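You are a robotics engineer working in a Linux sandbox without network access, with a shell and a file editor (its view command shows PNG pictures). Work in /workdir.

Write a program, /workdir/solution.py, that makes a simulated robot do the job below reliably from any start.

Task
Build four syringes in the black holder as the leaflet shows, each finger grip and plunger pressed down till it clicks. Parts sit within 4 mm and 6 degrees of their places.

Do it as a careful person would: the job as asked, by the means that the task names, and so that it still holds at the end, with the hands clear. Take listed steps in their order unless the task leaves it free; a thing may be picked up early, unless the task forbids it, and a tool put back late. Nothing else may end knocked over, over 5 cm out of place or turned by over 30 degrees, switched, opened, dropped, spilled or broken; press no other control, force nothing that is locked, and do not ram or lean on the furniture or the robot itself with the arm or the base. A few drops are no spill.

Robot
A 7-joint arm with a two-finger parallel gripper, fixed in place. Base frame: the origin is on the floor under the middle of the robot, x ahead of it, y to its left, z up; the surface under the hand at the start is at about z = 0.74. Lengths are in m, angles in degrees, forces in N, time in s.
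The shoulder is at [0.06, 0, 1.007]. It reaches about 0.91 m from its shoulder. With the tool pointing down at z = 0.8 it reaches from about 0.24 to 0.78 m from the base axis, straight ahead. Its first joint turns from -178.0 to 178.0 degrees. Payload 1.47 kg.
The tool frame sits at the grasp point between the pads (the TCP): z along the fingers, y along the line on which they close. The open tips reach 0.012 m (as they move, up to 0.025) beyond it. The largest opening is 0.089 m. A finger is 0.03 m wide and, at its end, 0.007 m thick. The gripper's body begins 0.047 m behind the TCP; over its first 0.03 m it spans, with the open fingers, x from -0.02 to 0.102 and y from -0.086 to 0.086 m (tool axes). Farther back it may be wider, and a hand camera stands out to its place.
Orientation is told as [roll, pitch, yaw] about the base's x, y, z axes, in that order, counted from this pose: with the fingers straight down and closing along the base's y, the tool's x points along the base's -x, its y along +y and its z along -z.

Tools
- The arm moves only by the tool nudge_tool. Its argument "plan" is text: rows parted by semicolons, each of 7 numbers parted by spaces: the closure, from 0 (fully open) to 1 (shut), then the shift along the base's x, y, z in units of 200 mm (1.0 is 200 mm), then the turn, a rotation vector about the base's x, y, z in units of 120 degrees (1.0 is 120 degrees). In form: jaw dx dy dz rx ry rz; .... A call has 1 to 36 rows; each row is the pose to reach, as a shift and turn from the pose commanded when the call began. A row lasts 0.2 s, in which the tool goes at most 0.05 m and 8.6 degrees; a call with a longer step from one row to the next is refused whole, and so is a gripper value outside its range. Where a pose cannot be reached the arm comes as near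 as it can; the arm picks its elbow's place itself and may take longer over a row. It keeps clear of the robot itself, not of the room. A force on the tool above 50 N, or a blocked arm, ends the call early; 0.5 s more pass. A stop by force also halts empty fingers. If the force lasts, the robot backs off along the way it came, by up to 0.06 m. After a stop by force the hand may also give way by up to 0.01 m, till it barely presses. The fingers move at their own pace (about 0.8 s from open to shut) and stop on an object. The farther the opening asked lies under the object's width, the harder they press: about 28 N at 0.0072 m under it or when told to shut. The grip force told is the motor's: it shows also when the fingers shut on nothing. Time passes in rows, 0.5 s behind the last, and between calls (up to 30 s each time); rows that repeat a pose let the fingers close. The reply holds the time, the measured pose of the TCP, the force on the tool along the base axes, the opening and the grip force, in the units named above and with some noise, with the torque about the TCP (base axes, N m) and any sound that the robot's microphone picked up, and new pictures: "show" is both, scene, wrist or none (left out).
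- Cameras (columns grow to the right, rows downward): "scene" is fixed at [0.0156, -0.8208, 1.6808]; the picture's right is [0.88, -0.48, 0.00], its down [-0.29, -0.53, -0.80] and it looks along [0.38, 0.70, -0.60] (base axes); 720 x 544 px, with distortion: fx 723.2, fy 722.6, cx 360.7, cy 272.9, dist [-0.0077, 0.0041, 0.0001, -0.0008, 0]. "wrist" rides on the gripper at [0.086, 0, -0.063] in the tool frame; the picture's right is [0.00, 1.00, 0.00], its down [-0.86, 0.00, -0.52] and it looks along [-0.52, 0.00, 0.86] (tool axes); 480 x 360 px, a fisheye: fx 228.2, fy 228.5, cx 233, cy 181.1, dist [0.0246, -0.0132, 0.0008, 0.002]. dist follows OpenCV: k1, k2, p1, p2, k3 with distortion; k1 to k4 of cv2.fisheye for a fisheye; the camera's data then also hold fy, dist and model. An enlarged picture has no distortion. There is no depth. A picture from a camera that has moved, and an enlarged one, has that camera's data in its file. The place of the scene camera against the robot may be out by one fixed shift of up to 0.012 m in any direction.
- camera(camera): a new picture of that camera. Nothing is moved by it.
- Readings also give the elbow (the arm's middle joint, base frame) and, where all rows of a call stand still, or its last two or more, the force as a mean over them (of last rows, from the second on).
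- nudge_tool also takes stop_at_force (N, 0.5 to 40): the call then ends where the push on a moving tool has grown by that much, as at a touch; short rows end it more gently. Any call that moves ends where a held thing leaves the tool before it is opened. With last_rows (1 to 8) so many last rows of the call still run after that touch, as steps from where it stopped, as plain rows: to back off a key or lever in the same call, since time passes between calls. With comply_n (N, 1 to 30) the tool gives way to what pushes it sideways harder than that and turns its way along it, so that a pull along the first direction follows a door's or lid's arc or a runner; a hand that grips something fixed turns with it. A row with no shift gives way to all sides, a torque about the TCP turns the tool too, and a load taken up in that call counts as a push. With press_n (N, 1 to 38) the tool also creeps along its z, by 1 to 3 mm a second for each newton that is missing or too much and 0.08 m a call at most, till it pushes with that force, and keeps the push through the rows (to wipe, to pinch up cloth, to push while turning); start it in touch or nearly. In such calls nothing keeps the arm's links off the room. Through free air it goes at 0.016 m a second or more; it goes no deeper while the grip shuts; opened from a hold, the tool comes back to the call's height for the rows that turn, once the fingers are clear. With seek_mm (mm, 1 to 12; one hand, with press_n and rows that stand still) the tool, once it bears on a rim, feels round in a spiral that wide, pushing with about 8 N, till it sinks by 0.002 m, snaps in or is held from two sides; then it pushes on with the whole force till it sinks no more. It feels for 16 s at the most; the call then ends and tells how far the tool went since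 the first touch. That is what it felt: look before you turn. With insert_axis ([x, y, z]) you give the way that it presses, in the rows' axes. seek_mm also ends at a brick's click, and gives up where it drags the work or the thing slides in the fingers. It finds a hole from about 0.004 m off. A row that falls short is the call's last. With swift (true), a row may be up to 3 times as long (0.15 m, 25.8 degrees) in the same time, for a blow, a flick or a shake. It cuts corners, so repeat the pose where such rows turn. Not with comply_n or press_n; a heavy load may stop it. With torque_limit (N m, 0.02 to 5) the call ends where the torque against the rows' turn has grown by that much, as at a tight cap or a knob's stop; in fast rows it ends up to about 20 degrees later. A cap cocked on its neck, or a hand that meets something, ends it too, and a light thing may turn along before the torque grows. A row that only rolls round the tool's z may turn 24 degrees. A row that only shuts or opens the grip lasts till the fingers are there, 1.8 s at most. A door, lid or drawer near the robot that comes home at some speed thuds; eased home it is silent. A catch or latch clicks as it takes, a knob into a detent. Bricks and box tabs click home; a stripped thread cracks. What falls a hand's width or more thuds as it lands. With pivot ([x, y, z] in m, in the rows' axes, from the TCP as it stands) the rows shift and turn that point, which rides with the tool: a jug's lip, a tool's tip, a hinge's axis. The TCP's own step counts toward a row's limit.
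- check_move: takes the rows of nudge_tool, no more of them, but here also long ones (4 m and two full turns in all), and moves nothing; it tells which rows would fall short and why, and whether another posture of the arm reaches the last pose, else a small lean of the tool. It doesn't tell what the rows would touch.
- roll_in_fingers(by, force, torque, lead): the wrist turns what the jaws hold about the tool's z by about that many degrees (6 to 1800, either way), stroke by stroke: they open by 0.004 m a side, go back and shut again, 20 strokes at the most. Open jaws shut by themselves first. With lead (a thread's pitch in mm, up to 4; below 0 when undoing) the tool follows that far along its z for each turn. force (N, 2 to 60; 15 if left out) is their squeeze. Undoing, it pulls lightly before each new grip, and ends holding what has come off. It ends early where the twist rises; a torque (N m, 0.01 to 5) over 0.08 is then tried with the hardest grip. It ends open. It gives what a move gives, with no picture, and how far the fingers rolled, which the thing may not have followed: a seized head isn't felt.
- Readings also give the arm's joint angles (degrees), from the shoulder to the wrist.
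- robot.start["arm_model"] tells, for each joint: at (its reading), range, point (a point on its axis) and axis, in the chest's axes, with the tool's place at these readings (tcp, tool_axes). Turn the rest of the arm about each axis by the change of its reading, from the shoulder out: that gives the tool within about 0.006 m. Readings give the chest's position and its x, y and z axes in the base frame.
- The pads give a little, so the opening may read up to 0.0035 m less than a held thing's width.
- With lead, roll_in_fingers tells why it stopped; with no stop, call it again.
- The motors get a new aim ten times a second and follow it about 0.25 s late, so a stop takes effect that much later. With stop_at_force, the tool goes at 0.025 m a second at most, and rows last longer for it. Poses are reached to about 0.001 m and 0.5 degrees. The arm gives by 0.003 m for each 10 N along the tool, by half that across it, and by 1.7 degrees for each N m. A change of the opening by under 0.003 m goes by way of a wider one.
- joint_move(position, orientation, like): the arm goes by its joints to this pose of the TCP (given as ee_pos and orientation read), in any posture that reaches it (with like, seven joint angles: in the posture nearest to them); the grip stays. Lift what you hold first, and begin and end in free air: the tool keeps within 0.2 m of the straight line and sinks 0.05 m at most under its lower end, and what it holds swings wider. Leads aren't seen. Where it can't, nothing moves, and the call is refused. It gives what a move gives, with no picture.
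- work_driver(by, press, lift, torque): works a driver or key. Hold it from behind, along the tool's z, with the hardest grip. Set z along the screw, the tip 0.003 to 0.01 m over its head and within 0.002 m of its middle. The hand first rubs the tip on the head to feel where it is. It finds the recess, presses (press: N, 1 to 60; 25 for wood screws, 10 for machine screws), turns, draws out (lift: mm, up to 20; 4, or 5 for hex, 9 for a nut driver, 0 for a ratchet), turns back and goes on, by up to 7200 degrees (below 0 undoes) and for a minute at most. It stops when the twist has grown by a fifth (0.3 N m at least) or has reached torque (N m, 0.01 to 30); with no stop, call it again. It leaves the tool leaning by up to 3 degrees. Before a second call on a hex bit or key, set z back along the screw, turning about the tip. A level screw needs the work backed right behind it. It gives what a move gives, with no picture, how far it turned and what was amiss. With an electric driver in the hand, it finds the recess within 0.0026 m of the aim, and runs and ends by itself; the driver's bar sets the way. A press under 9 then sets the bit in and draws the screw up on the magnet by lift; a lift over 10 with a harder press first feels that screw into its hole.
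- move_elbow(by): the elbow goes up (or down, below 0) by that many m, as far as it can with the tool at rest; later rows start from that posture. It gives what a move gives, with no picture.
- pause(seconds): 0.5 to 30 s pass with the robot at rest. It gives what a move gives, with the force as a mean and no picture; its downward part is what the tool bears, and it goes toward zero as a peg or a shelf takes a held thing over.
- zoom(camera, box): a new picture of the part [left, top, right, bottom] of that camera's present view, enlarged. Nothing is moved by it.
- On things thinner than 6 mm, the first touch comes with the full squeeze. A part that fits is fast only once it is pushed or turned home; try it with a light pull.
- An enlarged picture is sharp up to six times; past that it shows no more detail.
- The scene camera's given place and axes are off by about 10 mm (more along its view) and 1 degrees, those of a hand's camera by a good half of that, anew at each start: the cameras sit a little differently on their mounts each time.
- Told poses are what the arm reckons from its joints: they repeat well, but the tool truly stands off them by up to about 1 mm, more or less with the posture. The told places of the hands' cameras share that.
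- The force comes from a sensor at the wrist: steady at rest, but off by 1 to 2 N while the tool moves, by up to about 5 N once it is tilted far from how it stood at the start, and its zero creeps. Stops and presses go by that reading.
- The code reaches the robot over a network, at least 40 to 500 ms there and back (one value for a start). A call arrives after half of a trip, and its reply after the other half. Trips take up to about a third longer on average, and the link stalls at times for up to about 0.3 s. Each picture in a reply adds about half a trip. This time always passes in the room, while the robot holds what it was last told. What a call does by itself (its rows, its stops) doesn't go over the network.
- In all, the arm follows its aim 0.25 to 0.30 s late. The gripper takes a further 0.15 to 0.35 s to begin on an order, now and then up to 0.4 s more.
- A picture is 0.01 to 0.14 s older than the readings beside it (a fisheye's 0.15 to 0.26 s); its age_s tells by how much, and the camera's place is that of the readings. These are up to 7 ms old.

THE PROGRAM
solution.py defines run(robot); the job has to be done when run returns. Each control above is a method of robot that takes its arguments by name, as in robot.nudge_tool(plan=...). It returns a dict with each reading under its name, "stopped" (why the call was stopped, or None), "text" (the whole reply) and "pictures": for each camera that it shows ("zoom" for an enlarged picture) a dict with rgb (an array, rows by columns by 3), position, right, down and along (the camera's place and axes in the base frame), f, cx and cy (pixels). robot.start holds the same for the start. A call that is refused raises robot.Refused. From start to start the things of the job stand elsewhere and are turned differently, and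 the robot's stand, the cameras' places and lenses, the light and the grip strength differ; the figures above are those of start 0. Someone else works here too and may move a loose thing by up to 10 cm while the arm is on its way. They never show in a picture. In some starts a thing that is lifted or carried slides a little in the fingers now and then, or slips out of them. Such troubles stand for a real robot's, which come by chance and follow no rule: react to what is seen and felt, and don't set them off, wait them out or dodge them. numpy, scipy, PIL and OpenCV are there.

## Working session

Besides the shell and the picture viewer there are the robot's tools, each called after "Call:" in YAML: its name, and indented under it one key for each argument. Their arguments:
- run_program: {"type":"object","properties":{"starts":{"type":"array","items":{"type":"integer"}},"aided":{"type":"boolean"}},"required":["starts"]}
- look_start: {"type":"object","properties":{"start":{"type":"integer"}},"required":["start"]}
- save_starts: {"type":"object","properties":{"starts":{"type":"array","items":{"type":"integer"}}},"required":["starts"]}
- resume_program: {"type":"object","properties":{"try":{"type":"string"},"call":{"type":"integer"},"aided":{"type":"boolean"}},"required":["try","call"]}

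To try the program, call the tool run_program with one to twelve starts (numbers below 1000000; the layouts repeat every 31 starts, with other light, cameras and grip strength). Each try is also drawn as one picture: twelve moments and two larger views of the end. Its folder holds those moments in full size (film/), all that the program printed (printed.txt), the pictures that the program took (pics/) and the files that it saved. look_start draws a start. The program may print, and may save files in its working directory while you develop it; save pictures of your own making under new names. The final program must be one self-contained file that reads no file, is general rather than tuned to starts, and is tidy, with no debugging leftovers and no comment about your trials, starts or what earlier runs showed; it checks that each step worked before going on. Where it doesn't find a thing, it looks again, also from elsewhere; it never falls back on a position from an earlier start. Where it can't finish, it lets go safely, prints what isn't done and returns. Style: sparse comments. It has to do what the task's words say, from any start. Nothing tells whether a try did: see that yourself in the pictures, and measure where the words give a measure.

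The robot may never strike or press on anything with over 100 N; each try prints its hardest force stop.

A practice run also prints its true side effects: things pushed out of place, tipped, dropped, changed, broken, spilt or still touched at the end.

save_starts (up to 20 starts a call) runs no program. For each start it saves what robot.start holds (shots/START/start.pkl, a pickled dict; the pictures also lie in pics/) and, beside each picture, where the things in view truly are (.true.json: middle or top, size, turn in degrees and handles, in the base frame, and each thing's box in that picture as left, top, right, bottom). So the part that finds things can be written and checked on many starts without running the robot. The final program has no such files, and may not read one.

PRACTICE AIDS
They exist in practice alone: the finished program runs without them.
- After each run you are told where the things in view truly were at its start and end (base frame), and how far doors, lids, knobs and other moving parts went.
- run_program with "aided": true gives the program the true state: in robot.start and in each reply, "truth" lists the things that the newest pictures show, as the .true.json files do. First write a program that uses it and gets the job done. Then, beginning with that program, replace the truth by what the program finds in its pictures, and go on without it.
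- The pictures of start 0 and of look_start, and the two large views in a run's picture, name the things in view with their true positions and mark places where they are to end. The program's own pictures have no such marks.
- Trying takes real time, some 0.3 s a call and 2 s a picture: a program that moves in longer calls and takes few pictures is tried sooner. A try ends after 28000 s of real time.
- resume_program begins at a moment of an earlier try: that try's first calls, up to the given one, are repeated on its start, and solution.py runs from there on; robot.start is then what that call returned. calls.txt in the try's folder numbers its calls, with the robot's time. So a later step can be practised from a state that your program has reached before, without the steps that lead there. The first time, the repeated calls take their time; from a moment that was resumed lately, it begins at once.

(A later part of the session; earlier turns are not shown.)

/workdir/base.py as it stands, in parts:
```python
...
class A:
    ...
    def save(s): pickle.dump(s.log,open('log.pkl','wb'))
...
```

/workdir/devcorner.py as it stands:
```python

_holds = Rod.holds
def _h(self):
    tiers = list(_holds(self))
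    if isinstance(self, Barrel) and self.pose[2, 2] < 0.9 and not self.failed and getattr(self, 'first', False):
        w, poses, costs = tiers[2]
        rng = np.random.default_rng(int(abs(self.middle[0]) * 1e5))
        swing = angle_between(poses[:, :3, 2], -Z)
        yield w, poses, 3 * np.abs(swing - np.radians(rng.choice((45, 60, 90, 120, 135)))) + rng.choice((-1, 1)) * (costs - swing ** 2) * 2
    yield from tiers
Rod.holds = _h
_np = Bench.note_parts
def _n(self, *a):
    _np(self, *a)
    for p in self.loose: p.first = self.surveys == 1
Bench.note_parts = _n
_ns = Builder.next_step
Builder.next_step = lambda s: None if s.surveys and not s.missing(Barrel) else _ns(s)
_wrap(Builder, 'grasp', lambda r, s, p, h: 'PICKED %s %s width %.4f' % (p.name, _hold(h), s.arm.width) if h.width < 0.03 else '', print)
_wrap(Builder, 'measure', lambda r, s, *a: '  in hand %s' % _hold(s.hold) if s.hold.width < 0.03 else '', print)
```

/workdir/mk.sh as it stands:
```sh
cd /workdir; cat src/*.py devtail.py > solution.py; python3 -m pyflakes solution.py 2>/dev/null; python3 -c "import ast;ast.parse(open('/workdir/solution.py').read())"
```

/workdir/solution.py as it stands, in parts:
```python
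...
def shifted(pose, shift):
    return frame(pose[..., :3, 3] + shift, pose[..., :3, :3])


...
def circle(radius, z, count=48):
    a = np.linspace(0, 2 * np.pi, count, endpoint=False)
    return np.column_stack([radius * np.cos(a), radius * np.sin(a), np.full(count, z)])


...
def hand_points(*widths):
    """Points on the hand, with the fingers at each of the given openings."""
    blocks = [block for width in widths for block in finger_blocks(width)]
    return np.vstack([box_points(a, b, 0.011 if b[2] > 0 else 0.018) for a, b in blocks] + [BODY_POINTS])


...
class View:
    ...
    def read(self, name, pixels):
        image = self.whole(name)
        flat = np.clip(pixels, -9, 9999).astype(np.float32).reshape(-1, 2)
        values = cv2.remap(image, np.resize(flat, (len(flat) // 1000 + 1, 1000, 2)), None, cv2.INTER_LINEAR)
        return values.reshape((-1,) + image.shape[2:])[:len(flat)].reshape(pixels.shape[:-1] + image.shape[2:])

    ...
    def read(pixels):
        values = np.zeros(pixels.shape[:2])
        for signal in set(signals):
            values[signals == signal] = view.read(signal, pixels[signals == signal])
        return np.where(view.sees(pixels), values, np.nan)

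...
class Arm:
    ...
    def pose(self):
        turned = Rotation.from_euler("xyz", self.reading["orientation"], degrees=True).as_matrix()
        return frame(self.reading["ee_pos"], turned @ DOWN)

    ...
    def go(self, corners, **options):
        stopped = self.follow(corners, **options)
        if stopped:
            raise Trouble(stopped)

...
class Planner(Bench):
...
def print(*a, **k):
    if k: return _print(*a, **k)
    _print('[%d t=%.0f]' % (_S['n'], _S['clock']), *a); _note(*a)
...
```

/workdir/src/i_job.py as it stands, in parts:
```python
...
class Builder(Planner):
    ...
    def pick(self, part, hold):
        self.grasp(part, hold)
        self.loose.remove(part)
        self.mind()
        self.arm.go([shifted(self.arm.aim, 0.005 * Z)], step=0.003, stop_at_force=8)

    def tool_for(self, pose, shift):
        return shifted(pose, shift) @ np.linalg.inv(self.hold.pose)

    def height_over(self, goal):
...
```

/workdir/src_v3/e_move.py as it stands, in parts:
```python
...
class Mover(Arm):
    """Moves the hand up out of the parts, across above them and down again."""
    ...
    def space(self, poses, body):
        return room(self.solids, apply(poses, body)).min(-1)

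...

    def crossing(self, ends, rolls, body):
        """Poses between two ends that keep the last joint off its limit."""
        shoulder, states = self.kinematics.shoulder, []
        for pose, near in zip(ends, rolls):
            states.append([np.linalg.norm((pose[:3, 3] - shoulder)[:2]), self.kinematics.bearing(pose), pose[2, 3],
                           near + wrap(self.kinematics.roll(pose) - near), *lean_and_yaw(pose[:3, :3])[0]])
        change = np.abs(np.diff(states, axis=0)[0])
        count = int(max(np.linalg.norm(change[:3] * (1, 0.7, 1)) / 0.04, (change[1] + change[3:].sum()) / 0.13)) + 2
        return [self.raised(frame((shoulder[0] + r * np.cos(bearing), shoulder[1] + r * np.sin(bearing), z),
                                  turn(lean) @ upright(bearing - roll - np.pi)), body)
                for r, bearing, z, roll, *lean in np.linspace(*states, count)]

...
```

```bash
cd /workdir && python3 - <<'E'
def sub(path,a,b):
    s=open(path).read(); assert s.count(a)==1,(path,a,s.count(a)); open(path,'w').write(s.replace(a,b))
sub('src/i_job.py',"""        self.arm.go([shifted(self.arm.aim, 0.005 * Z)], step=0.003, stop_at_force=8)

""","""        self.arm.go([shifted(self.arm.aim, 0.005 * Z)], step=0.003, stop_at_force=8)
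        if isinstance(part, Rod) and abs(part.pose[2, 2]) < 0.5:
            self.arm.draw_out()

""")
sub('src/e_move.py',"""    def crossing(self, ends, rolls, body):""","""    def draw_out(self):
        \"\"\"Slides the load out sideways if it reaches in under something.\"\"\"
        shifts = np.vstack([circle(length, 0, 12) for length in (0.015, 0.03, 0.045)])
        ways = shifted(self.aim, np.linspace(0, 1, 6)[:, None, None] * shifts)
        load, hand = self.space(ways, self.load), self.space(ways, hand_points(self.width))
        free = (load.min(0) > load[0] - 0.001) & (load[-1] > 0.002) & (hand.min(0) > 0)
        if load[0, 0] < -0.002 and free.any():
            costs = 1.2 * np.linalg.norm(shifts, axis=1) - load[-1]
            self.go([ways[-1, free][costs[free].argmin()]], step=0.005, stop_at_force=8)

    def crossing(self, ends, rolls, body):""")
E
cat >> devcorner.py <<'E'
_pp = Planner.plan_pick
Planner.plan_pick = lambda s, p: None if isinstance(p, Barrel) and p.pose[2, 2] < 0.9 and not p.failed and getattr(p, 'first', False) else _pp(s, p)
_do = Mover.draw_out
def _d(s):
    a = s.aim; print('draw_out depth %.1f' % (1000 * s.space(a, s.load))); _do(s); print('  moved', ((s.aim - a)[:3, 3] * 1000).round())
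Mover.draw_out = _d
E
sh mk.sh; cat devcorner.py >> solution.py
```

```text
(no output)
```

Call:
run_program:
  starts: [219,222,229,230,235,266]
  aided: true

```text
start 219: the program ran to its end; ended at 347 s after 180 calls; force stops 0; side effects: none; picture: runs/030_start219/film.png
truly, at the start (base frame, m): glass barrel middle [0.495, 0.184, 0.793], turned 118.0 degrees; glass barrel middle [0.553, 0.356, 0.793], turned -177.0 degrees; glass barrel middle [0.475, 0.264, 0.793], turned -18.0 degrees; glass barrel middle [0.791, 0.34, 0.775], turned -95.0 degrees; finger grip middle [0.748, 0.157, 0.745], turned -90.0 degrees; plunger middle [0.582, -0.198, 0.807], turned -73.0 degrees; finger grip middle [0.479, 0.129, 0.745], turned 70.0 degrees; plunger middle [0.596, -0.246, 0.807], turned -53.0 degrees; finger grip middle [0.469, -0.087, 0.745], turned 169.0 degrees; plunger middle [0.61, -0.294, 0.807], turned -33.0 degrees; finger grip middle [0.735, 0.014, 0.745], turned -2.0 degrees; plunger middle [0.625, -0.342, 0.807], turned -13.0 degrees; plunger stand middle [0.603, -0.27, 0.755], turned 17.0 degrees
truly, at the end (base frame, m): glass barrel middle [0.638, 0.153, 0.801], turned -2.0 degrees; glass barrel middle [0.638, -0.102, 0.801], turned -27.0 degrees; glass barrel middle [0.638, -0.037, 0.801], turned -30.0 degrees; glass barrel middle [0.638, 0.218, 0.801], turned 1.0 degrees; finger grip middle [0.748, 0.157, 0.745], turned -90.0 degrees; plunger middle [0.582, -0.198, 0.807], turned -73.0 degrees; finger grip middle [0.479, 0.129, 0.745], turned 70.0 degrees; plunger middle [0.596, -0.246, 0.807], turned -53.0 degrees; finger grip middle [0.469, -0.087, 0.745], turned 169.0 degrees; plunger middle [0.61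, -0.294, 0.807], turned -33.0 degrees; finger grip middle [0.735, 0.014, 0.745], turned -2.0 degrees; plunger middle [0.625, -0.342, 0.807], turned -13.0 degrees; plunger stand middle [0.603, -0.27, 0.755], turned 17.0 degrees
[180 t=347] Not done: 4 x finger grip not fitted; 4 x plunger not fitted.
[180 t=347] real 604 cpu 29 pics 57 MB 290

start 222: the program ran to its end; ended at 334 s after 176 calls; force stops 0; side effects: none; picture: runs/030_start222/film.png
truly, at the start (base frame, m): glass barrel middle [0.464, 0.133, 0.793], turned 19.0 degrees; glass barrel middle [0.553, 0.36, 0.793], turned -17.0 degrees; glass barrel middle [0.469, 0.281, 0.753], turned 140.0 degrees; glass barrel middle [0.552, 0.512, 0.793], turned -152.0 degrees; finger grip middle [0.508, 0.346, 0.745], turned -20.0 degrees; plunger middle [0.651, -0.197, 0.807], turned -86.0 degrees; finger grip middle [0.386, 0.255, 0.745], turned 104.0 degrees; plunger middle [0.655, -0.247, 0.807], turned -66.0 degrees; finger grip middle [0.656, 0.137, 0.745], turned 168.0 degrees; plunger middle [0.658, -0.297, 0.807], turned -46.0 degrees; finger grip middle [0.424, -0.188, 0.745], turned -40.0 degrees; plunger middle [0.662, -0.347, 0.807], turned -26.0 degrees
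truly, at the end (base frame, m): glass barrel middle [0.538, 0.153, 0.801], turned -9.0 degrees; glass barrel middle [0.538, -0.037, 0.801], turned -154.0 degrees; glass barrel middle [0.538, 0.218, 0.802], turned -121.0 degrees; glass barrel middle [0.538, -0.102, 0.801], turned 146.0 degrees; finger grip middle [0.508, 0.346, 0.745], turned -20.0 degrees; plunger middle [0.651, -0.197, 0.807], turned -86.0 degrees; finger grip middle [0.386, 0.255, 0.745], turned 104.0 degrees; plunger middle [0.655, -0.247, 0.807], turned -66.0 degrees; finger grip middle [0.656, 0.137, 0.745], turned 168.0 degrees; plunger middle [0.658, -0.297, 0.807], turned -46.0 degrees; finger grip middle [0.424, -0.188, 0.745], turned -40.0 degrees; plunger middle [0.662, -0.347, 0.807], turned -26.0 degrees; barrel stand middle [0.605, 0.358, 0.767], turned 4.0 degrees
[163 t=305] draw_out depth 2.8
[163 t=305]   moved [0. 0. 0.]
[176 t=334] Not done: 4 x finger grip not fitted; 4 x plunger not fitted.
[176 t=334] real 605 cpu 32 pics 57 MB 280

start 229: the program ran to its end; ended at 389 s after 208 calls; force stops 0; side effects: none; picture: runs/030_start229/film.png
truly, at the start (base frame, m): glass barrel middle [0.553, 0.541, 0.793], turned -85.0 degrees; glass barrel middle [0.701, 0.334, 0.753], turned -108.0 degrees; glass barrel middle [0.627, 0.117, 0.793], turned -22.0 degrees; glass barrel middle [0.469, 0.142, 0.793], turned -137.0 degrees; finger grip middle [0.332, 0.256, 0.745], turned -152.0 degrees; plunger middle [0.5, -0.173, 0.807], turned -75.0 degrees; finger grip middle [0.465, 0.342, 0.745], turned -43.0 degrees; plunger middle [0.513, -0.221, 0.807], turned -55.0 degrees; finger grip middle [0.654, -0.237, 0.745], turned 155.0 degrees; plunger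 middle [0.526, -0.269, 0.807], turned -35.0 degrees; finger grip middle [0.649, 0.224, 0.745], turned 37.0 degrees; plunger middle [0.539, -0.317, 0.807], turned -15.0 degrees
truly, at the end (base frame, m): glass barrel middle [0.538, -0.052, 0.801], turned 160.0 degrees; glass barrel middle [0.538, 0.203, 0.801], turned 51.0 degrees; glass barrel middle [0.538, 0.013, 0.801], turned -36.0 degrees; glass barrel middle [0.538, 0.268, 0.801], turned -138.0 degrees; finger grip middle [0.332, 0.256, 0.745], turned -152.0 degrees; plunger middle [0.5, -0.173, 0.807], turned -75.0 degrees; finger grip middle [0.465, 0.342, 0.745], turned -43.0 degrees; plunger middle [0.513, -0.221, 0.807], turned -55.0 degrees; finger grip middle [0.654, -0.237, 0.745], turned 155.0 degrees; plunger middle [0.526, -0.269, 0.807], turned -35.0 degrees; finger grip middle [0.649, 0.224, 0.745], turned 37.0 degrees; plunger middle [0.539, -0.317, 0.807], turned -15.0 degrees; leaflet middle [0.832, 0.121, 0.873], turned -98.0 degrees; barrel stand middle [0.608, 0.39, 0.767], turned 8.0 degrees
[166 t=297] draw_out depth 2.7
[166 t=297]   moved [0. 0. 0.]
[176 t=322] ASIDE barrel
[194 t=356] draw_out depth 100.0
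[194 t=356]   moved [0. 0. 0.]
[208 t=389] Not done: 4 x finger grip not fitted; 4 x plunger not fitted.
[208 t=389] real 706 cpu 36 pics 62 MB 297

start 230: the program ran to its end; ended at 374 s after 177 calls; force stops 0; side effects: none; picture: runs/030_start230/film.png
truly, at the start (base frame, m): glass barrel middle [0.442, 0.389, 0.793], turned -174.0 degrees; glass barrel middle [0.439, 0.273, 0.793], turned 175.0 degrees; glass barrel middle [0.517, 0.224, 0.801], turned 118.0 degrees; glass barrel middle [0.593, 0.158, 0.753], turned 23.0 degrees; finger grip middle [0.406, 0.035, 0.745], turned -174.0 degrees; plunger middle [0.551, -0.152, 0.807], turned -87.0 degrees; finger grip middle [0.413, -0.039, 0.745], turned 161.0 degrees; plunger middle [0.554, -0.202, 0.807], turned -67.0 degrees; finger grip middle [0.423, 0.119, 0.745], turned 28.0 degrees; plunger middle [0.556, -0.252, 0.807], turned -47.0 degrees; finger grip middle [0.644, 0.061, 0.745], turned 69.0 degrees; plunger middle [0.559, -0.302, 0.807], turned -27.0 degrees; barrel stand middle [0.608, 0.408, 0.767], turned 0.0 degrees
truly, at the end (base frame, m): glass barrel middle [0.538, 0.268, 0.801], turned -136.0 degrees; glass barrel middle [0.538, 0.013, 0.802], turned -94.0 degrees; glass barrel middle [0.538, -0.052, 0.801], turned 19.0 degrees; glass barrel middle [0.538, 0.203, 0.802], turned -90.0 degrees; finger grip middle [0.406, 0.035, 0.745], turned -174.0 degrees; plunger middle [0.551, -0.152, 0.807], turned -87.0 degrees; finger grip middle [0.413, -0.039, 0.745], turned 161.0 degrees; plunger middle [0.554, -0.202, 0.807], turned -67.0 degrees; finger grip middle [0.423, 0.119, 0.745], turned 28.0 degrees; plunger middle [0.556, -0.252, 0.807], turned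 -47.0 degrees; finger grip middle [0.644, 0.061, 0.745], turned 69.0 degrees; plunger middle [0.559, -0.302, 0.807], turned -27.0 degrees; leaflet middle [0.799, 0.214, 0.873], turned -86.0 degrees; barrel stand middle [0.608, 0.408, 0.767], turned 0.0 degrees
[163 t=338] draw_out depth 3.1
[163 t=338]   moved [0. 0. 0.]
[177 t=374] Not done: 4 x finger grip not fitted; 4 x plunger not fitted.
[177 t=374] real 676 cpu 31 pics 57 MB 288

start 235: the program ran to its end; ended at 391 s after 226 calls; force stops 0; side effects: none; picture: runs/030_start235/film.png
truly, at the start (base frame, m): glass barrel middle [0.481, 0.169, 0.793], turned 171.0 degrees; glass barrel middle [0.553, 0.068, 0.759], turned -83.0 degrees; glass barrel middle [0.702, 0.071, 0.793], turned -24.0 degrees; glass barrel middle [0.615, 0.261, 0.76], turned 60.0 degrees; finger grip middle [0.508, -0.023, 0.745], turned 25.0 degrees; plunger middle [0.653, -0.252, 0.807], turned -74.0 degrees; finger grip middle [0.407, -0.018, 0.745], turned -163.0 degrees; plunger middle [0.666, -0.3, 0.807], turned -54.0 degrees; finger grip middle [0.452, 0.167, 0.745], turned 106.0 degrees; plunger middle [0.68, -0.348, 0.807], turned -34.0 degrees; finger grip middle [0.54, -0.255, 0.745], turned 126.0 degrees; plunger middle [0.694, -0.396, 0.807], turned -14.0 degrees; barrel stand middle [0.676, 0.259, 0.767], turned -1.0 degrees
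truly, at the end (base frame, m): glass barrel middle [0.588, -0.152, 0.801], turned 95.0 degrees; glass barrel middle [0.588, 0.103, 0.802], turned -145.0 degrees; glass barrel middle [0.588, -0.087, 0.801], turned 81.0 degrees; glass barrel middle [0.588, 0.168, 0.801], turned -50.0 degrees; finger grip middle [0.508, -0.023, 0.745], turned 25.0 degrees; plunger middle [0.653, -0.252, 0.807], turned -74.0 degrees; finger grip middle [0.407, -0.018, 0.745], turned -163.0 degrees; plunger middle [0.666, -0.3, 0.807], turned -54.0 degrees; finger grip middle [0.452, 0.167, 0.745], turned 106.0 degrees; plunger middle [0.68, -0.348, 0.807], turned -34.0 degrees; finger grip middle [0.54, -0.255, 0.745], turned 126.0 degrees; plunger middle [0.694, -0.396, 0.807], turned -14.0 degrees; barrel stand middle [0.676, 0.259, 0.767], turned -1.0 degrees
[144 t=256] draw_out depth -16.5
[145 t=258]   moved [-30.   0.   0.]
[146 t=260] nudge_tool stopped in row 7: the held thing left the tool; the commanded pose is now the measured one | heard None
[146 t=260] Setback: stopped in row 7: the held thing left the tool; the commanded pose is now the measured one.
[170 t=280] looked around for barrel
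[187 t=315] draw_out depth 2.8
[187 t=315]   moved [0. 0. 0.]
[213 t=362] draw_out depth 3.0
[213 t=362]   moved [0. 0. 0.]
[226 t=391] Not done: 4 x finger grip not fitted; 4 x plunger not fitted.
[226 t=391] real 722 cpu 35 pics 79 MB 319

start 266: the program ran to its end; ended at 334 s after 182 calls; force stops 0; side effects: none; picture: runs/030_start266/film.png
truly, at the start (base frame, m): glass barrel middle [0.481, 0.169, 0.793], turned 171.0 degrees; glass barrel middle [0.553, 0.068, 0.759], turned -83.0 degrees; glass barrel middle [0.702, 0.071, 0.793], turned -24.0 degrees; glass barrel middle [0.615, 0.261, 0.76], turned 60.0 degrees; finger grip middle [0.508, -0.023, 0.745], turned 25.0 degrees; plunger middle [0.653, -0.252, 0.807], turned -74.0 degrees; finger grip middle [0.407, -0.018, 0.745], turned -163.0 degrees; plunger middle [0.666, -0.3, 0.807], turned -54.0 degrees; finger grip middle [0.452, 0.167, 0.745], turned 106.0 degrees; plunger middle [0.68, -0.348, 0.807], turned -34.0 degrees; finger grip middle [0.54, -0.255, 0.745], turned 126.0 degrees; plunger middle [0.694, -0.396, 0.807], turned -14.0 degrees
truly, at the end (base frame, m): glass barrel middle [0.589, -0.152, 0.801], turned -99.0 degrees; glass barrel middle [0.588, 0.103, 0.802], turned -166.0 degrees; glass barrel middle [0.588, -0.087, 0.802], turned -97.0 degrees; glass barrel middle [0.588, 0.168, 0.802], turned 58.0 degrees; finger grip middle [0.508, -0.023, 0.745], turned 25.0 degrees; plunger middle [0.653, -0.252, 0.807], turned -74.0 degrees; finger grip middle [0.407, -0.018, 0.745], turned -163.0 degrees; plunger middle [0.666, -0.3, 0.807], turned -54.0 degrees; finger grip middle [0.452, 0.167, 0.745], turned 106.0 degrees; plunger middle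 [0.68, -0.348, 0.807], turned -34.0 degrees; finger grip middle [0.54, -0.255, 0.745], turned 126.0 degrees; plunger middle [0.694, -0.396, 0.807], turned -14.0 degrees; barrel stand middle [0.676, 0.259, 0.767], turned -1.0 degrees
[142 t=251] draw_out depth -14.2
[143 t=254]   moved [-30.   0.   0.]
[169 t=303] draw_out depth 3.5
[169 t=303]   moved [0. 0. 0.]
[182 t=334] Not done: 4 x finger grip not fitted; 4 x plunger not fitted.
[182 t=334] real 620 cpu 28 pics 58 MB 278
```

```bash
cd /workdir && f(){ echo == $1; grep '^##' runs/$1/calls.log | awk -F'[][ ]' -v a=$2 -v b=$3 '($3>=a && $3<=b)' | cut -c1-170; }; f 030_start222 155 176 | grep -E 'PICK|hand'; f 030_start235 138 186; f 030_start266 138 152; grep -E '^(14[3-7]) ' runs/030_start235/calls.log | cut -c1-230;  grep -E '^(14[1-4]) ' runs/029_start204/calls.log | cut -c1-230; grep -E '^(14[1-5]) ' runs/030_start266/calls.log | cut -c1-230; tail -32 solution.py | head -14
```

```text
## [162 t=304] PICKED barrel swing 45.0 roll 0.0 at [65.6  0.  93.2] w 32/42 width 0.0297 q [ 140.  -55. -109.  157.   30.  -45.  -76.]
## [167 t=315]   in hand swing 44.5 roll -0.5 at [65.8  1.5 92.1] w 32/42
== 030_start235
## [138 t=247]   fit barrel v[49] ok q=0.99/0.99 [0.615  0.2611 0.7606] tilt 96.4 err [0. 0. 1.] ttilt 96
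## [141 t=252]   fit barrel v[50] ok q=1.00/1.00 [0.6145 0.2614 0.7609] tilt 95.6 err [-1.  0.  1.] ttilt 96
## [143 t=255] PICKED barrel swing 45.0 roll 0.0 at [65.6  0.  93.2] w 32/52 width 0.0295 q [ 34.  35.  10. 113. -85.  52. 137.]
## [144 t=256] draw_out depth -16.5
## [145 t=258]   moved [-30.   0.   0.]
## [146 t=260] nudge_tool stopped in row 7: the held thing left the tool; the commanded pose is now the measured one | heard None
## [146 t=260] Setback: stopped in row 7: the held thing left the tool; the commanded pose is now the measured one.
## [170 t=280] noted barrel: [0.553 0.069 0.759]* [0.56  0.214 0.754]
## [170 t=280] looked around for barrel
## [176 t=294]   fit barrel v[68, 69] ok q=0.94/0.94 [0.5597 0.2116 0.7532] tilt 87.6 err [-0.  1.  0.] ttilt 88
## [181 t=306]   fit barrel v[70] ok q=0.96/0.96 [0.5527 0.0692 0.7584] tilt 93.5 err [-0.  1. -1.] ttilt 94
## [184 t=311]   fit barrel v[71] ok q=0.97/0.97 [0.5527 0.069  0.7583] tilt 93.6 err [-0.  1. -1.] ttilt 94
## [186 t=314] PICKED barrel swing 45.0 roll 0.0 at [69.6  0.  90.2] w 32/52 width 0.0307 q [-18.  37.  30. 160.  12. -63. -18.]
== 030_start266
## [139 t=247]   fit barrel v[50] ok q=0.87/0.87 [0.6152 0.2611 0.7616] tilt 95.5 err [0. 0. 2.] ttilt 96
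## [141 t=250] PICKED barrel swing 45.0 roll 0.0 at [65.6  0.  93.2] w 32/52 width 0.0295 q [ 40.  34.   3. 112. -82.  49. 136.]
## [142 t=251] draw_out depth -14.2
## [143 t=254]   moved [-30.   0.   0.]
## [147 t=263]   fit barrel v[51] ok q=0.87/0.87 [0.5899 0.169  0.8986] tilt 1.0 err [ 2. -0.  1.] ttilt 1
## [147 t=263]   in hand swing 43.8 roll 0.1 at [64.3 -0.8 93.2] w 32/52
## [147 t=263]   mouth [0. 0. 0.]
## [150 t=271]   pushed True height 0.3 clicks 0
143 nudge_tool 3 {} 254.8 [0.5597, 0.2881, 0.7743] [-0.3, 50.7, 153.2] [0.7, -0.3, 0.0] 0.0295 [33.9, 34.7, 10.2, 113.0, -85.2, 51.6, 137.2] None None
144 nudge_tool 3 {'stop_at_force': 8} 256.0 [0.5597, 0.2881, 0.7794] [-0.3, 50.7, 153.2] [1.1, -0.3, -0.7] 0.0295 [33.7, 33.9, 10.3, 113.3, -84.8, 51.6, 136.6] None None
145 nudge_tool 8 {'stop_at_force': 8} 258.2 [0.5296, 0.288, 0.7792] [-0.2, 50.7, 153.2] [1.1, -0.3, -0.6] 0.0295 [35.3, 31.3, 11.3, 117.8, -84.4, 52.9, 139.4] None None
146 nudge_tool 28 {} 260.2 [0.5302, 0.2884, 0.9362] [-0.5, 50.7, 153.3] [1.7, -0.4, 0.3] 0.0 [32.7, 11.4, 14.6, 119.7, -68.4, 55.9, 118.0] None stopped in row 7: the held thing left the tool; the commanded pose is now the measured
147 pause  {'seconds': 0.5} 261.3 [0.5298, 0.2889, 0.9358] [-0.6, 50.6, 153.3] [0.6, -0.4, -0.2] 0.0 [32.7, 11.4, 14.6, 119.7, -68.4, 55.9, 118.0] None None
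141 nudge_tool 3 {} 247.6 [0.5647, 0.2881, 0.7713] [-0.1, 36.7, 152.7] [-0.7, -0.2, -0.3] 0.0296 [21.5, 34.5, 18.5, 110.8, -73.6, 44.6, 122.2] None None
142 nudge_tool 3 {'stop_at_force': 8} 248.9 [0.5646, 0.2879, 0.7757] [0.0, 36.7, 152.7] [-0.7, -0.2, -0.9] 0.0296 [21.3, 33.9, 18.7, 111.0, -73.1, 44.7, 121.6] None None
143 nudge_tool 36 {} 251.7 [0.5671, 0.2765, 0.9404] [16.5, 34.0, 172.7] [-0.8, -0.6, -0.8] 0.0 [17.8, 17.8, 25.1, 107.1, -53.0, 59.7, 83.0] None stopped in row 11: the held thing left the tool; the commanded pose is now the measur
144 pause  {'seconds': 0.5} 252.8 [0.5672, 0.2763, 0.9404] [16.5, 34.0, 172.7] [-0.7, -0.4, -0.6] 0.0 [17.7, 17.8, 25.1, 107.1, -53.0, 59.6, 83.0] None None
141 nudge_tool 3 {} 250.1 [0.5613, 0.2888, 0.775] [0.1, 50.6, 153.1] [-0.2, 0.4, -0.6] 0.0295 [40.1, 34.5, 3.1, 112.5, -81.6, 48.7, 136.1] None None
142 nudge_tool 3 {'stop_at_force': 8} 251.3 [0.5612, 0.2887, 0.7801] [0.1, 50.6, 153.1] [-0.2, 0.3, -1.0] 0.0295 [40.0, 33.8, 3.2, 112.7, -81.2, 48.8, 135.5] None None
143 nudge_tool 8 {'stop_at_force': 8} 253.6 [0.5313, 0.2893, 0.7803] [0.1, 50.6, 153.1] [-0.1, 0.3, -0.8] 0.0295 [41.7, 31.0, 4.1, 117.2, -81.0, 50.2, 138.2] None None
144 nudge_tool 30 {} 260.3 [0.6006, 0.1533, 1.0128] [-0.1, -44.8, 126.3] [0.2, -0.3, -0.2] 0.0295 [-1.8, 38.6, 3.1, 61.9, 34.8, 105.7, 56.5] None None
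145 nudge_tool 5 {} 262.0 [0.6006, 0.1531, 0.9562] [-0.1, -44.8, 126.3] [0.3, -0.2, -0.2] 0.0295 [-1.1, 39.3, 2.6, 69.4, 34.1, 98.8, 51.9] None None
_run = run
def run(robot):
    rec = _Rec(robot); t = _time.time()
    try: _run(rec)
    except Exception: print('CRASH', _tb.format_exc()[-1500:])
    print('real', round(_time.time() - t), 'cpu', round(_time.process_time()), 'pics', _S['v'], 'MB', _resource.getrusage(0).ru_maxrss // 1000)

_holds = Rod.holds
def _h(self):
    tiers = list(_holds(self))
    if isinstance(self, Barrel) and self.pose[2, 2] < 0.9 and not self.failed and getattr(self, 'first', False):
        w, poses, costs = tiers[2]
        rng = np.random.default_rng(int(abs(self.middle[0]) * 1e5))
        swing = angle_between(poses[:, :3, 2], -Z)
```

```bash
cd /workdir && sed -n 143,149p runs/030_start235/calls.txt | cut -c1-200; cat > solution.py <<'E'
import numpy as np
from PIL import Image
def run(robot):
    ims=[]
    for i in range(8):
        r=robot.nudge_tool(plan="1 0 0 %f 0 0 0;1 0 0 %f 0 0 0"%((0.075*(i>0),)*2),show="wrist")
        print(r['ee_pos'],r['wrist_force'],r['width'],r['stopped'],r.get('heard'))
        ims.append(r['pictures']['wrist']['rgb'][0:260,110:360])
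    Image.fromarray(np.hstack(ims)).save('lift.png')
E
```

```text
143 254.8 s nudge_tool
144 256.0 s nudge_tool
145 258.2 s nudge_tool
146 260.2 s nudge_tool
147 261.3 s pause
148 266.9 s nudge_tool
149 268.0 s pause
```

Call:
resume_program:
  try: "030_start235"
  call: 145
  aided: true

```text
start 235: the program ran to its end; ended at 267 s after 8 calls; force stops 0; side effects: none; picture: runs/031_start235/film.png
truly, at the start (base frame, m): glass barrel middle [0.481, 0.169, 0.793], turned 171.0 degrees; glass barrel middle [0.553, 0.068, 0.759], turned -83.0 degrees; glass barrel middle [0.702, 0.071, 0.793], turned -24.0 degrees; glass barrel middle [0.615, 0.261, 0.76], turned 60.0 degrees; finger grip middle [0.508, -0.023, 0.745], turned 25.0 degrees; plunger middle [0.653, -0.252, 0.807], turned -74.0 degrees; finger grip middle [0.407, -0.018, 0.745], turned -163.0 degrees; plunger middle [0.666, -0.3, 0.807], turned -54.0 degrees; finger grip middle [0.452, 0.167, 0.745], turned 106.0 degrees; plunger middle [0.68, -0.348, 0.807], turned -34.0 degrees; finger grip middle [0.54, -0.255, 0.745], turned 126.0 degrees; plunger middle [0.694, -0.396, 0.807], turned -14.0 degrees; barrel stand middle [0.676, 0.259, 0.767], turned -1.0 degrees
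truly, at the end (base frame, m): glass barrel middle [0.588, -0.152, 0.801], turned 95.0 degrees; glass barrel middle [0.553, 0.068, 0.759], turned -83.0 degrees; glass barrel middle [0.588, -0.087, 0.801], turned 81.0 degrees; glass barrel middle [0.584, 0.266, 0.752], turned 63.0 degrees; finger grip middle [0.508, -0.023, 0.745], turned 25.0 degrees; plunger middle [0.653, -0.252, 0.807], turned -74.0 degrees; finger grip middle [0.407, -0.018, 0.745], turned -163.0 degrees; plunger middle [0.666, -0.3, 0.807], turned -54.0 degrees; finger grip middle [0.452, 0.167, 0.745], turned 106.0 degrees; plunger middle [0.68, -0.348, 0.807], turned -34.0 degrees; finger grip middle [0.54, -0.255, 0.745], turned 126.0 degrees; plunger middle [0.694, -0.396, 0.807], turned -14.0 degrees; barrel stand middle [0.676, 0.259, 0.767], turned -1.0 degrees; leaflet middle [0.88, 0.041, 0.873], turned -99.0 degrees
[0.5302, 0.2882, 0.7791] [1.2, -0.1, -0.5] 0.0295 None None
[0.5301, 0.2883, 0.7948] [-0.4, -0.3, 3.7] 0.0144 None None
[0.5303, 0.2884, 0.7996] [0.8, 0.0, 0.3] 0.0 stopped in row 2: the held thing left the tool; the commanded pose is now the measured one None
[0.5294, 0.2877, 0.8137] [1.2, -0.2, -0.3] 0.0 None None
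[0.5293, 0.288, 0.8292] [1.0, -0.4, -0.2] 0.0 None None
[0.5293, 0.2878, 0.8439] [0.9, -0.2, 0.0] 0.0 None None
[0.5296, 0.2878, 0.8585] [1.0, -0.4, -0.4] 0.0 None None
[0.5295, 0.2879, 0.8735] [1.3, -0.4, -0.4] 0.0 None None
```

View /workdir/runs/031_start235/lift.png

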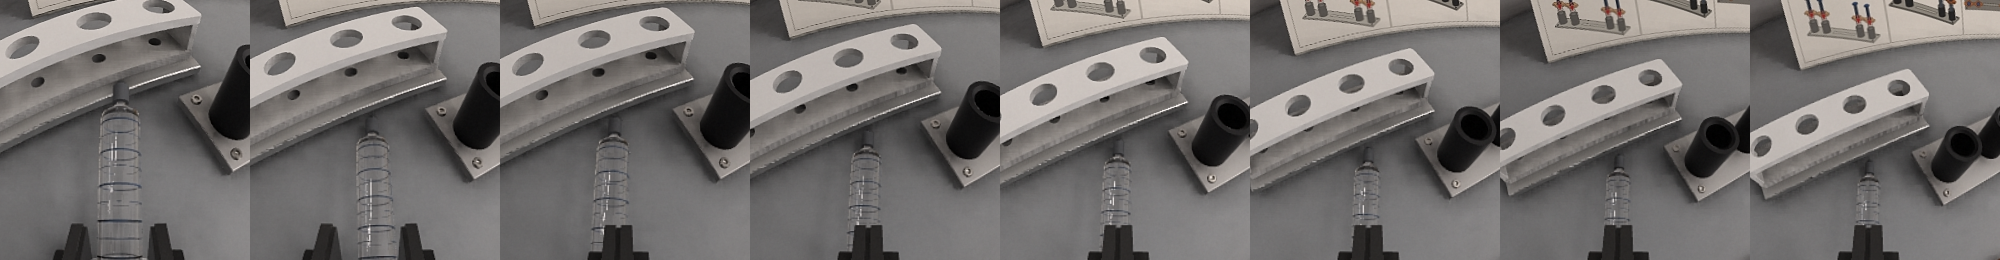

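```bash
cd /workdir && sed -i 's/^_np = Bench.note_parts/_np = Builder.note_parts/; s/^Bench.note_parts = _n/Builder.note_parts = _n/; /^_do = Mover/,$d' devcorner.py && sh mk.sh; cat devcorner.py >> solution.py; tail -8 solution.py | cut -c1-150
```

```text
    for p in self.loose: p.first = self.surveys == 1
Builder.note_parts = _n
_ns = Builder.next_step
Builder.next_step = lambda s: None if s.surveys and not s.missing(Barrel) else _ns(s)
_wrap(Builder, 'grasp', lambda r, s, p, h: 'PICKED %s %s width %.4f' % (p.name, _hold(h), s.arm.width) if h.width < 0.03 else '', print)
_wrap(Builder, 'measure', lambda r, s, *a: '  in hand %s' % _hold(s.hold) if s.hold.width < 0.03 else '', print)
_pp = Planner.plan_pick
Planner.plan_pick = lambda s, p: None if isinstance(p, Barrel) and p.pose[2, 2] < 0.9 and not p.failed and getattr(p, 'first', False) else _pp(s, p)
```

Call:
run_program:
  starts: [217,253,226,228,260,261]
  aided: true

```text
start 217: the program ran to its end; ended at 405 s after 207 calls; force stops 0; side effects: none; picture: runs/032_start217/film.png
truly, at the start (base frame, m): glass barrel middle [0.515, 0.351, 0.793], turned 159.0 degrees; glass barrel middle [0.588, 0.23, 0.793], turned -63.0 degrees; glass barrel middle [0.689, 0.377, 0.793], turned 24.0 degrees; glass barrel middle [0.454, 0.164, 0.752], turned 38.0 degrees; finger grip middle [0.446, 0.086, 0.745], turned 12.0 degrees; plunger middle [0.613, -0.199, 0.807], turned -58.0 degrees; finger grip middle [0.438, 0.42, 0.745], turned 143.0 degrees; plunger middle [0.64, -0.242, 0.807], turned -38.0 degrees; finger grip middle [0.32, 0.109, 0.745], turned -79.0 degrees; plunger middle [0.666, -0.284, 0.807], turned -18.0 degrees; finger grip middle [0.642, 0.142, 0.745],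 turned 28.0 degrees; plunger middle [0.692, -0.327, 0.807], turned 2.0 degrees; barrel stand middle [0.608, 0.358, 0.767], turned 0.0 degrees
truly, at the end (base frame, m): glass barrel middle [0.538, 0.218, 0.801], turned 8.0 degrees; glass barrel middle [0.538, -0.102, 0.801], turned 176.0 degrees; glass barrel middle [0.538, -0.037, 0.802], turned 46.0 degrees; glass barrel middle [0.538, 0.153, 0.802], turned -131.0 degrees; finger grip middle [0.446, 0.086, 0.745], turned 12.0 degrees; plunger middle [0.613, -0.199, 0.807], turned -58.0 degrees; finger grip middle [0.438, 0.42, 0.745], turned 143.0 degrees; plunger middle [0.64, -0.242, 0.807], turned -38.0 degrees; finger grip middle [0.32, 0.109, 0.745], turned -79.0 degrees; plunger middle [0.666, -0.284, 0.807], turned -18.0 degrees; finger grip middle [0.642, 0.142, 0.745], turned 28.0 degrees; plunger middle [0.692, -0.327, 0.807], turned 2.0 degrees; leaflet middle [0.815, 0.11, 0.873], turned -87.0 degrees; barrel stand middle [0.608, 0.358, 0.767], turned 0.0 degrees
[166 t=316] PICKED barrel swing 60.0 roll 0.0 at [17.6  0.  39. ] w 23/43 width 0.0224
[171 t=327]   in hand swing 59.7 roll -0.3 at [16.3 -0.7 39.2] w 23/43
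[176 t=340] ASIDE barrel
[207 t=405] Not done: 4 x finger grip not fitted; 4 x plunger not fitted.
[207 t=405] real 640 cpu 36 pics 62 MB 278

start 253: the program ran to its end; ended at 353 s after 178 calls; force stops 0; side effects: none; picture: runs/032_start253/film.png
truly, at the start (base frame, m): glass barrel middle [0.464, 0.133, 0.793], turned 19.0 degrees; glass barrel middle [0.553, 0.36, 0.793], turned -17.0 degrees; glass barrel middle [0.469, 0.281, 0.753], turned 140.0 degrees; glass barrel middle [0.552, 0.512, 0.793], turned -152.0 degrees; finger grip middle [0.508, 0.346, 0.745], turned -20.0 degrees; plunger middle [0.651, -0.197, 0.807], turned -86.0 degrees; finger grip middle [0.386, 0.255, 0.745], turned 104.0 degrees; plunger middle [0.655, -0.247, 0.807], turned -66.0 degrees; finger grip middle [0.656, 0.137, 0.745], turned 168.0 degrees; plunger middle [0.658, -0.297, 0.807], turned -46.0 degrees; finger grip middle [0.424, -0.188, 0.745], turned -40.0 degrees; plunger middle [0.662, -0.347, 0.807], turned -26.0 degrees; plunger stand middle [0.656, -0.272, 0.755], turned 4.0 degrees
truly, at the end (base frame, m): glass barrel middle [0.538, -0.037, 0.801], turned -24.0 degrees; glass barrel middle [0.538, -0.102, 0.801], turned -37.0 degrees; glass barrel middle [0.538, 0.218, 0.801], turned -126.0 degrees; glass barrel middle [0.538, 0.153, 0.802], turned -48.0 degrees; finger grip middle [0.508, 0.346, 0.745], turned -20.0 degrees; plunger middle [0.651, -0.197, 0.807], turned -86.0 degrees; finger grip middle [0.386, 0.255, 0.745], turned 104.0 degrees; plunger middle [0.655, -0.247, 0.807], turned -66.0 degrees; finger grip middle [0.656, 0.137, 0.745], turned 168.0 degrees; plunger middle [0.658, -0.297, 0.807], turned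 -46.0 degrees; finger grip middle [0.424, -0.188, 0.745], turned -40.0 degrees; plunger middle [0.662, -0.347, 0.807], turned -26.0 degrees; barrel stand middle [0.605, 0.358, 0.767], turned 4.0 degrees
[164 t=320] PICKED barrel swing 60.0 roll 0.0 at [62.6  0.  65. ] w 23/43 width 0.0225
[169 t=331]   in hand swing 59.6 roll -0.5 at [63.1  0.7 64.2] w 23/43
[178 t=352] Not done: 4 x finger grip not fitted; 4 x plunger not fitted.
[178 t=352] real 605 cpu 30 pics 57 MB 290

start 226: the program ran to its end; ended at 456 s after 206 calls; force stops 0; side effects: none; picture: runs/032_start226/film.png
truly, at the start (base frame, m): glass barrel middle [0.66, 0.13, 0.793], turned 101.0 degrees; glass barrel middle [0.475, 0.361, 0.793], turned -21.0 degrees; glass barrel middle [0.532, 0.34, 0.793], turned -21.0 degrees; glass barrel middle [0.541, 0.06, 0.759], turned 108.0 degrees; finger grip middle [0.417, 0.212, 0.745], turned -178.0 degrees; plunger middle [0.632, -0.209, 0.807], turned -78.0 degrees; finger grip middle [0.656, 0.172, 0.745], turned 159.0 degrees; plunger middle [0.642, -0.258, 0.807], turned -58.0 degrees; finger grip middle [0.376, 0.129, 0.745], turned 172.0 degrees; plunger middle [0.652, -0.307, 0.807], turned -38.0 degrees; finger grip middle [0.363, -0.168, 0.745], turned -13.0 degrees; plunger middle [0.663, -0.356, 0.807], turned -18.0 degrees
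truly, at the end (base frame, m): glass barrel middle [0.538, -0.102, 0.801], turned 42.0 degrees; glass barrel middle [0.538, -0.037, 0.801], turned -6.0 degrees; glass barrel middle [0.538, 0.218, 0.801], turned 9.0 degrees; glass barrel middle [0.538, 0.153, 0.801], turned -173.0 degrees; finger grip middle [0.417, 0.212, 0.745], turned -178.0 degrees; plunger middle [0.632, -0.209, 0.807], turned -78.0 degrees; finger grip middle [0.656, 0.172, 0.745], turned 159.0 degrees; plunger middle [0.642, -0.258, 0.807], turned -58.0 degrees; finger grip middle [0.376, 0.129, 0.745], turned 172.0 degrees; plunger middle [0.652, -0.307, 0.807], turned -38.0 degrees; finger grip middle [0.363, -0.168, 0.745], turned -13.0 degrees; plunger middle [0.663, -0.356, 0.807], turned -18.0 degrees; leaflet middle [0.812, 0.165, 0.873], turned -90.0 degrees; barrel stand middle [0.608, 0.358, 0.767], turned 0.0 degrees
[163 t=350] PICKED barrel swing -60.0 roll 0.0 at [-17.6   0.   39. ] w 23/39 width 0.0221
[169 t=366]   in hand swing -59.8 roll 0.3 at [-18.   -1.6  38.9] w 23/39
[174 t=380] ASIDE barrel
[206 t=456] Not done: 4 x finger grip not fitted; 4 x plunger not fitted.
[206 t=456] real 745 cpu 36 pics 62 MB 279

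start 228: the program ran to its end; ended at 446 s after 199 calls; force stops 0; side effects: none; picture: runs/032_start228/film.png
truly, at the start (base frame, m): glass barrel middle [0.666, 0.464, 0.793], turned 38.0 degrees; glass barrel middle [0.51, 0.386, 0.793], turned 39.0 degrees; glass barrel middle [0.518, -0.024, 0.759], turned -47.0 degrees; glass barrel middle [0.427, -0.055, 0.793], turned 9.0 degrees; finger grip middle [0.265, -0.053, 0.745], turned -80.0 degrees; plunger middle [0.546, -0.261, 0.807], turned -70.0 degrees; finger grip middle [0.625, -0.091, 0.745], turned 118.0 degrees; plunger middle [0.563, -0.308, 0.807], turned -50.0 degrees; finger grip middle [0.411, 0.225, 0.745], turned -178.0 degrees; plunger middle [0.581, -0.355, 0.807], turned -30.0 degrees; finger grip middle [0.691, -0.224, 0.745], turned -113.0 degrees; plunger middle [0.598, -0.402, 0.807], turned -10.0 degrees; barrel stand middle [0.608, 0.308, 0.767], turned 0.0 degrees
truly, at the end (base frame, m): glass barrel middle [0.538, 0.168, 0.802], turned -128.0 degrees; glass barrel middle [0.538, 0.103, 0.801], turned -36.0 degrees; glass barrel middle [0.538, -0.087, 0.802], turned -42.0 degrees; glass barrel middle [0.538, -0.152, 0.801], turned -21.0 degrees; finger grip middle [0.265, -0.053, 0.745], turned -80.0 degrees; plunger middle [0.546, -0.261, 0.807], turned -70.0 degrees; finger grip middle [0.625, -0.091, 0.745], turned 118.0 degrees; plunger middle [0.563, -0.308, 0.807], turned -50.0 degrees; finger grip middle [0.411, 0.225, 0.745], turned -178.0 degrees; plunger middle [0.581, -0.355, 0.807], turned -30.0 degrees; finger grip middle [0.691, -0.224, 0.745], turned -113.0 degrees; plunger middle [0.598, -0.402, 0.807], turned -10.0 degrees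; leaflet middle [0.814, 0.056, 0.873], turned -91.0 degrees; plunger stand middle [0.572, -0.331, 0.755], turned 20.0 degrees
[167 t=373] Setback: a barrel is not where it was.
[199 t=446] Not done: 4 x finger grip not fitted; 4 x plunger not fitted.
[199 t=446] real 694 cpu 34 pics 61 MB 289

start 260: the program ran to its end; ended at 444 s after 210 calls; force stops 0; side effects: none; picture: runs/032_start260/film.png
truly, at the start (base frame, m): glass barrel middle [0.553, 0.541, 0.793], turned -85.0 degrees; glass barrel middle [0.701, 0.334, 0.753], turned -108.0 degrees; glass barrel middle [0.627, 0.117, 0.793], turned -22.0 degrees; glass barrel middle [0.469, 0.142, 0.793], turned -137.0 degrees; finger grip middle [0.332, 0.256, 0.745], turned -152.0 degrees; plunger middle [0.5, -0.173, 0.807], turned -75.0 degrees; finger grip middle [0.465, 0.342, 0.745], turned -43.0 degrees; plunger middle [0.513, -0.221, 0.807], turned -55.0 degrees; finger grip middle [0.654, -0.237, 0.745], turned 155.0 degrees; plunger middle [0.526, -0.269, 0.807], turned -35.0 degrees; finger grip middle [0.649, 0.224, 0.745], turned 37.0 degrees; plunger middle [0.539, -0.317, 0.807], turned -15.0 degrees; plunger stand middle [0.519, -0.245, 0.755], turned 15.0 degrees
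truly, at the end (base frame, m): glass barrel middle [0.538, 0.268, 0.801], turned -131.0 degrees; glass barrel middle [0.538, 0.013, 0.801], turned -178.0 degrees; glass barrel middle [0.538, -0.052, 0.801], turned -20.0 degrees; glass barrel middle [0.538, 0.203, 0.801], turned -76.0 degrees; finger grip middle [0.332, 0.256, 0.745], turned -152.0 degrees; plunger middle [0.5, -0.173, 0.807], turned -75.0 degrees; finger grip middle [0.465, 0.342, 0.745], turned -43.0 degrees; plunger middle [0.513, -0.221, 0.807], turned -55.0 degrees; finger grip middle [0.654, -0.237, 0.745], turned 155.0 degrees; plunger middle [0.526, -0.269, 0.807], turned -35.0 degrees; finger grip middle [0.649, 0.224, 0.745], turned 37.0 degrees; plunger middle [0.539, -0.317, 0.807], turned -15.0 degrees; leaflet middle [0.832, 0.121, 0.873], turned -98.0 degrees; plunger stand middle [0.519, -0.245, 0.755], turned 15.0 degrees
[167 t=344] PICKED barrel swing -105.0 roll 0.0 at [-67.    0.    5.4] w 23/43 width 0.0224
[173 t=359]   in hand swing -104.8 roll -0.4 at [-67.2   1.3   5.3] w 23/43
[178 t=369] ASIDE barrel
[210 t=444] Not done: 4 x finger grip not fitted; 4 x plunger not fitted.
[210 t=444] real 671 cpu 31 pics 62 MB 278

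start 261: the program ran to its end; ended at 416 s after 212 calls; force stops 0; side effects: none; picture: runs/032_start261/film.png
truly, at the start (base frame, m): glass barrel middle [0.442, 0.389, 0.793], turned -174.0 degrees; glass barrel middle [0.439, 0.273, 0.793], turned 175.0 degrees; glass barrel middle [0.517, 0.224, 0.801], turned 118.0 degrees; glass barrel middle [0.593, 0.158, 0.753], turned 23.0 degrees; finger grip middle [0.406, 0.035, 0.745], turned -174.0 degrees; plunger middle [0.551, -0.152, 0.807], turned -87.0 degrees; finger grip middle [0.413, -0.039, 0.745], turned 161.0 degrees; plunger middle [0.554, -0.202, 0.807], turned -67.0 degrees; finger grip middle [0.423, 0.119, 0.745], turned 28.0 degrees; plunger middle [0.556, -0.252, 0.807], turned -47.0 degrees; finger grip middle [0.644, 0.061, 0.745], turned 69.0 degrees; plunger middle [0.559, -0.302, 0.807], turned -27.0 degrees; plunger stand middle [0.555, -0.227, 0.755], turned 3.0 degrees
truly, at the end (base frame, m): glass barrel middle [0.538, 0.268, 0.802], turned -130.0 degrees; glass barrel middle [0.538, -0.052, 0.801], turned 55.0 degrees; glass barrel middle [0.538, 0.013, 0.801], turned -78.0 degrees; glass barrel middle [0.538, 0.203, 0.802], turned -80.0 degrees; finger grip middle [0.406, 0.035, 0.745], turned -174.0 degrees; plunger middle [0.551, -0.152, 0.807], turned -87.0 degrees; finger grip middle [0.413, -0.039, 0.745], turned 161.0 degrees; plunger middle [0.554, -0.202, 0.807], turned -67.0 degrees; finger grip middle [0.423, 0.119, 0.745], turned 28.0 degrees; plunger middle [0.556, -0.252, 0.807], turned -47.0 degrees; finger grip middle [0.644, 0.061, 0.745], turned 69.0 degrees; plunger middle [0.559, -0.302, 0.807], turned -27.0 degrees; leaflet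 middle [0.799, 0.214, 0.873], turned -86.0 degrees; barrel stand middle [0.608, 0.408, 0.767], turned 0.0 degrees
[167 t=319] PICKED barrel swing -105.0 roll 0.0 at [-67.    0.    5.4] w 23/33 width 0.0224
[173 t=334]   in hand swing -104.5 roll -0.5 at [-68.4   0.9   5.7] w 23/33
[178 t=343] ASIDE barrel
[212 t=416] Not done: 4 x finger grip not fitted; 4 x plunger not fitted.
[212 t=416] real 685 cpu 35 pics 62 MB 279
```

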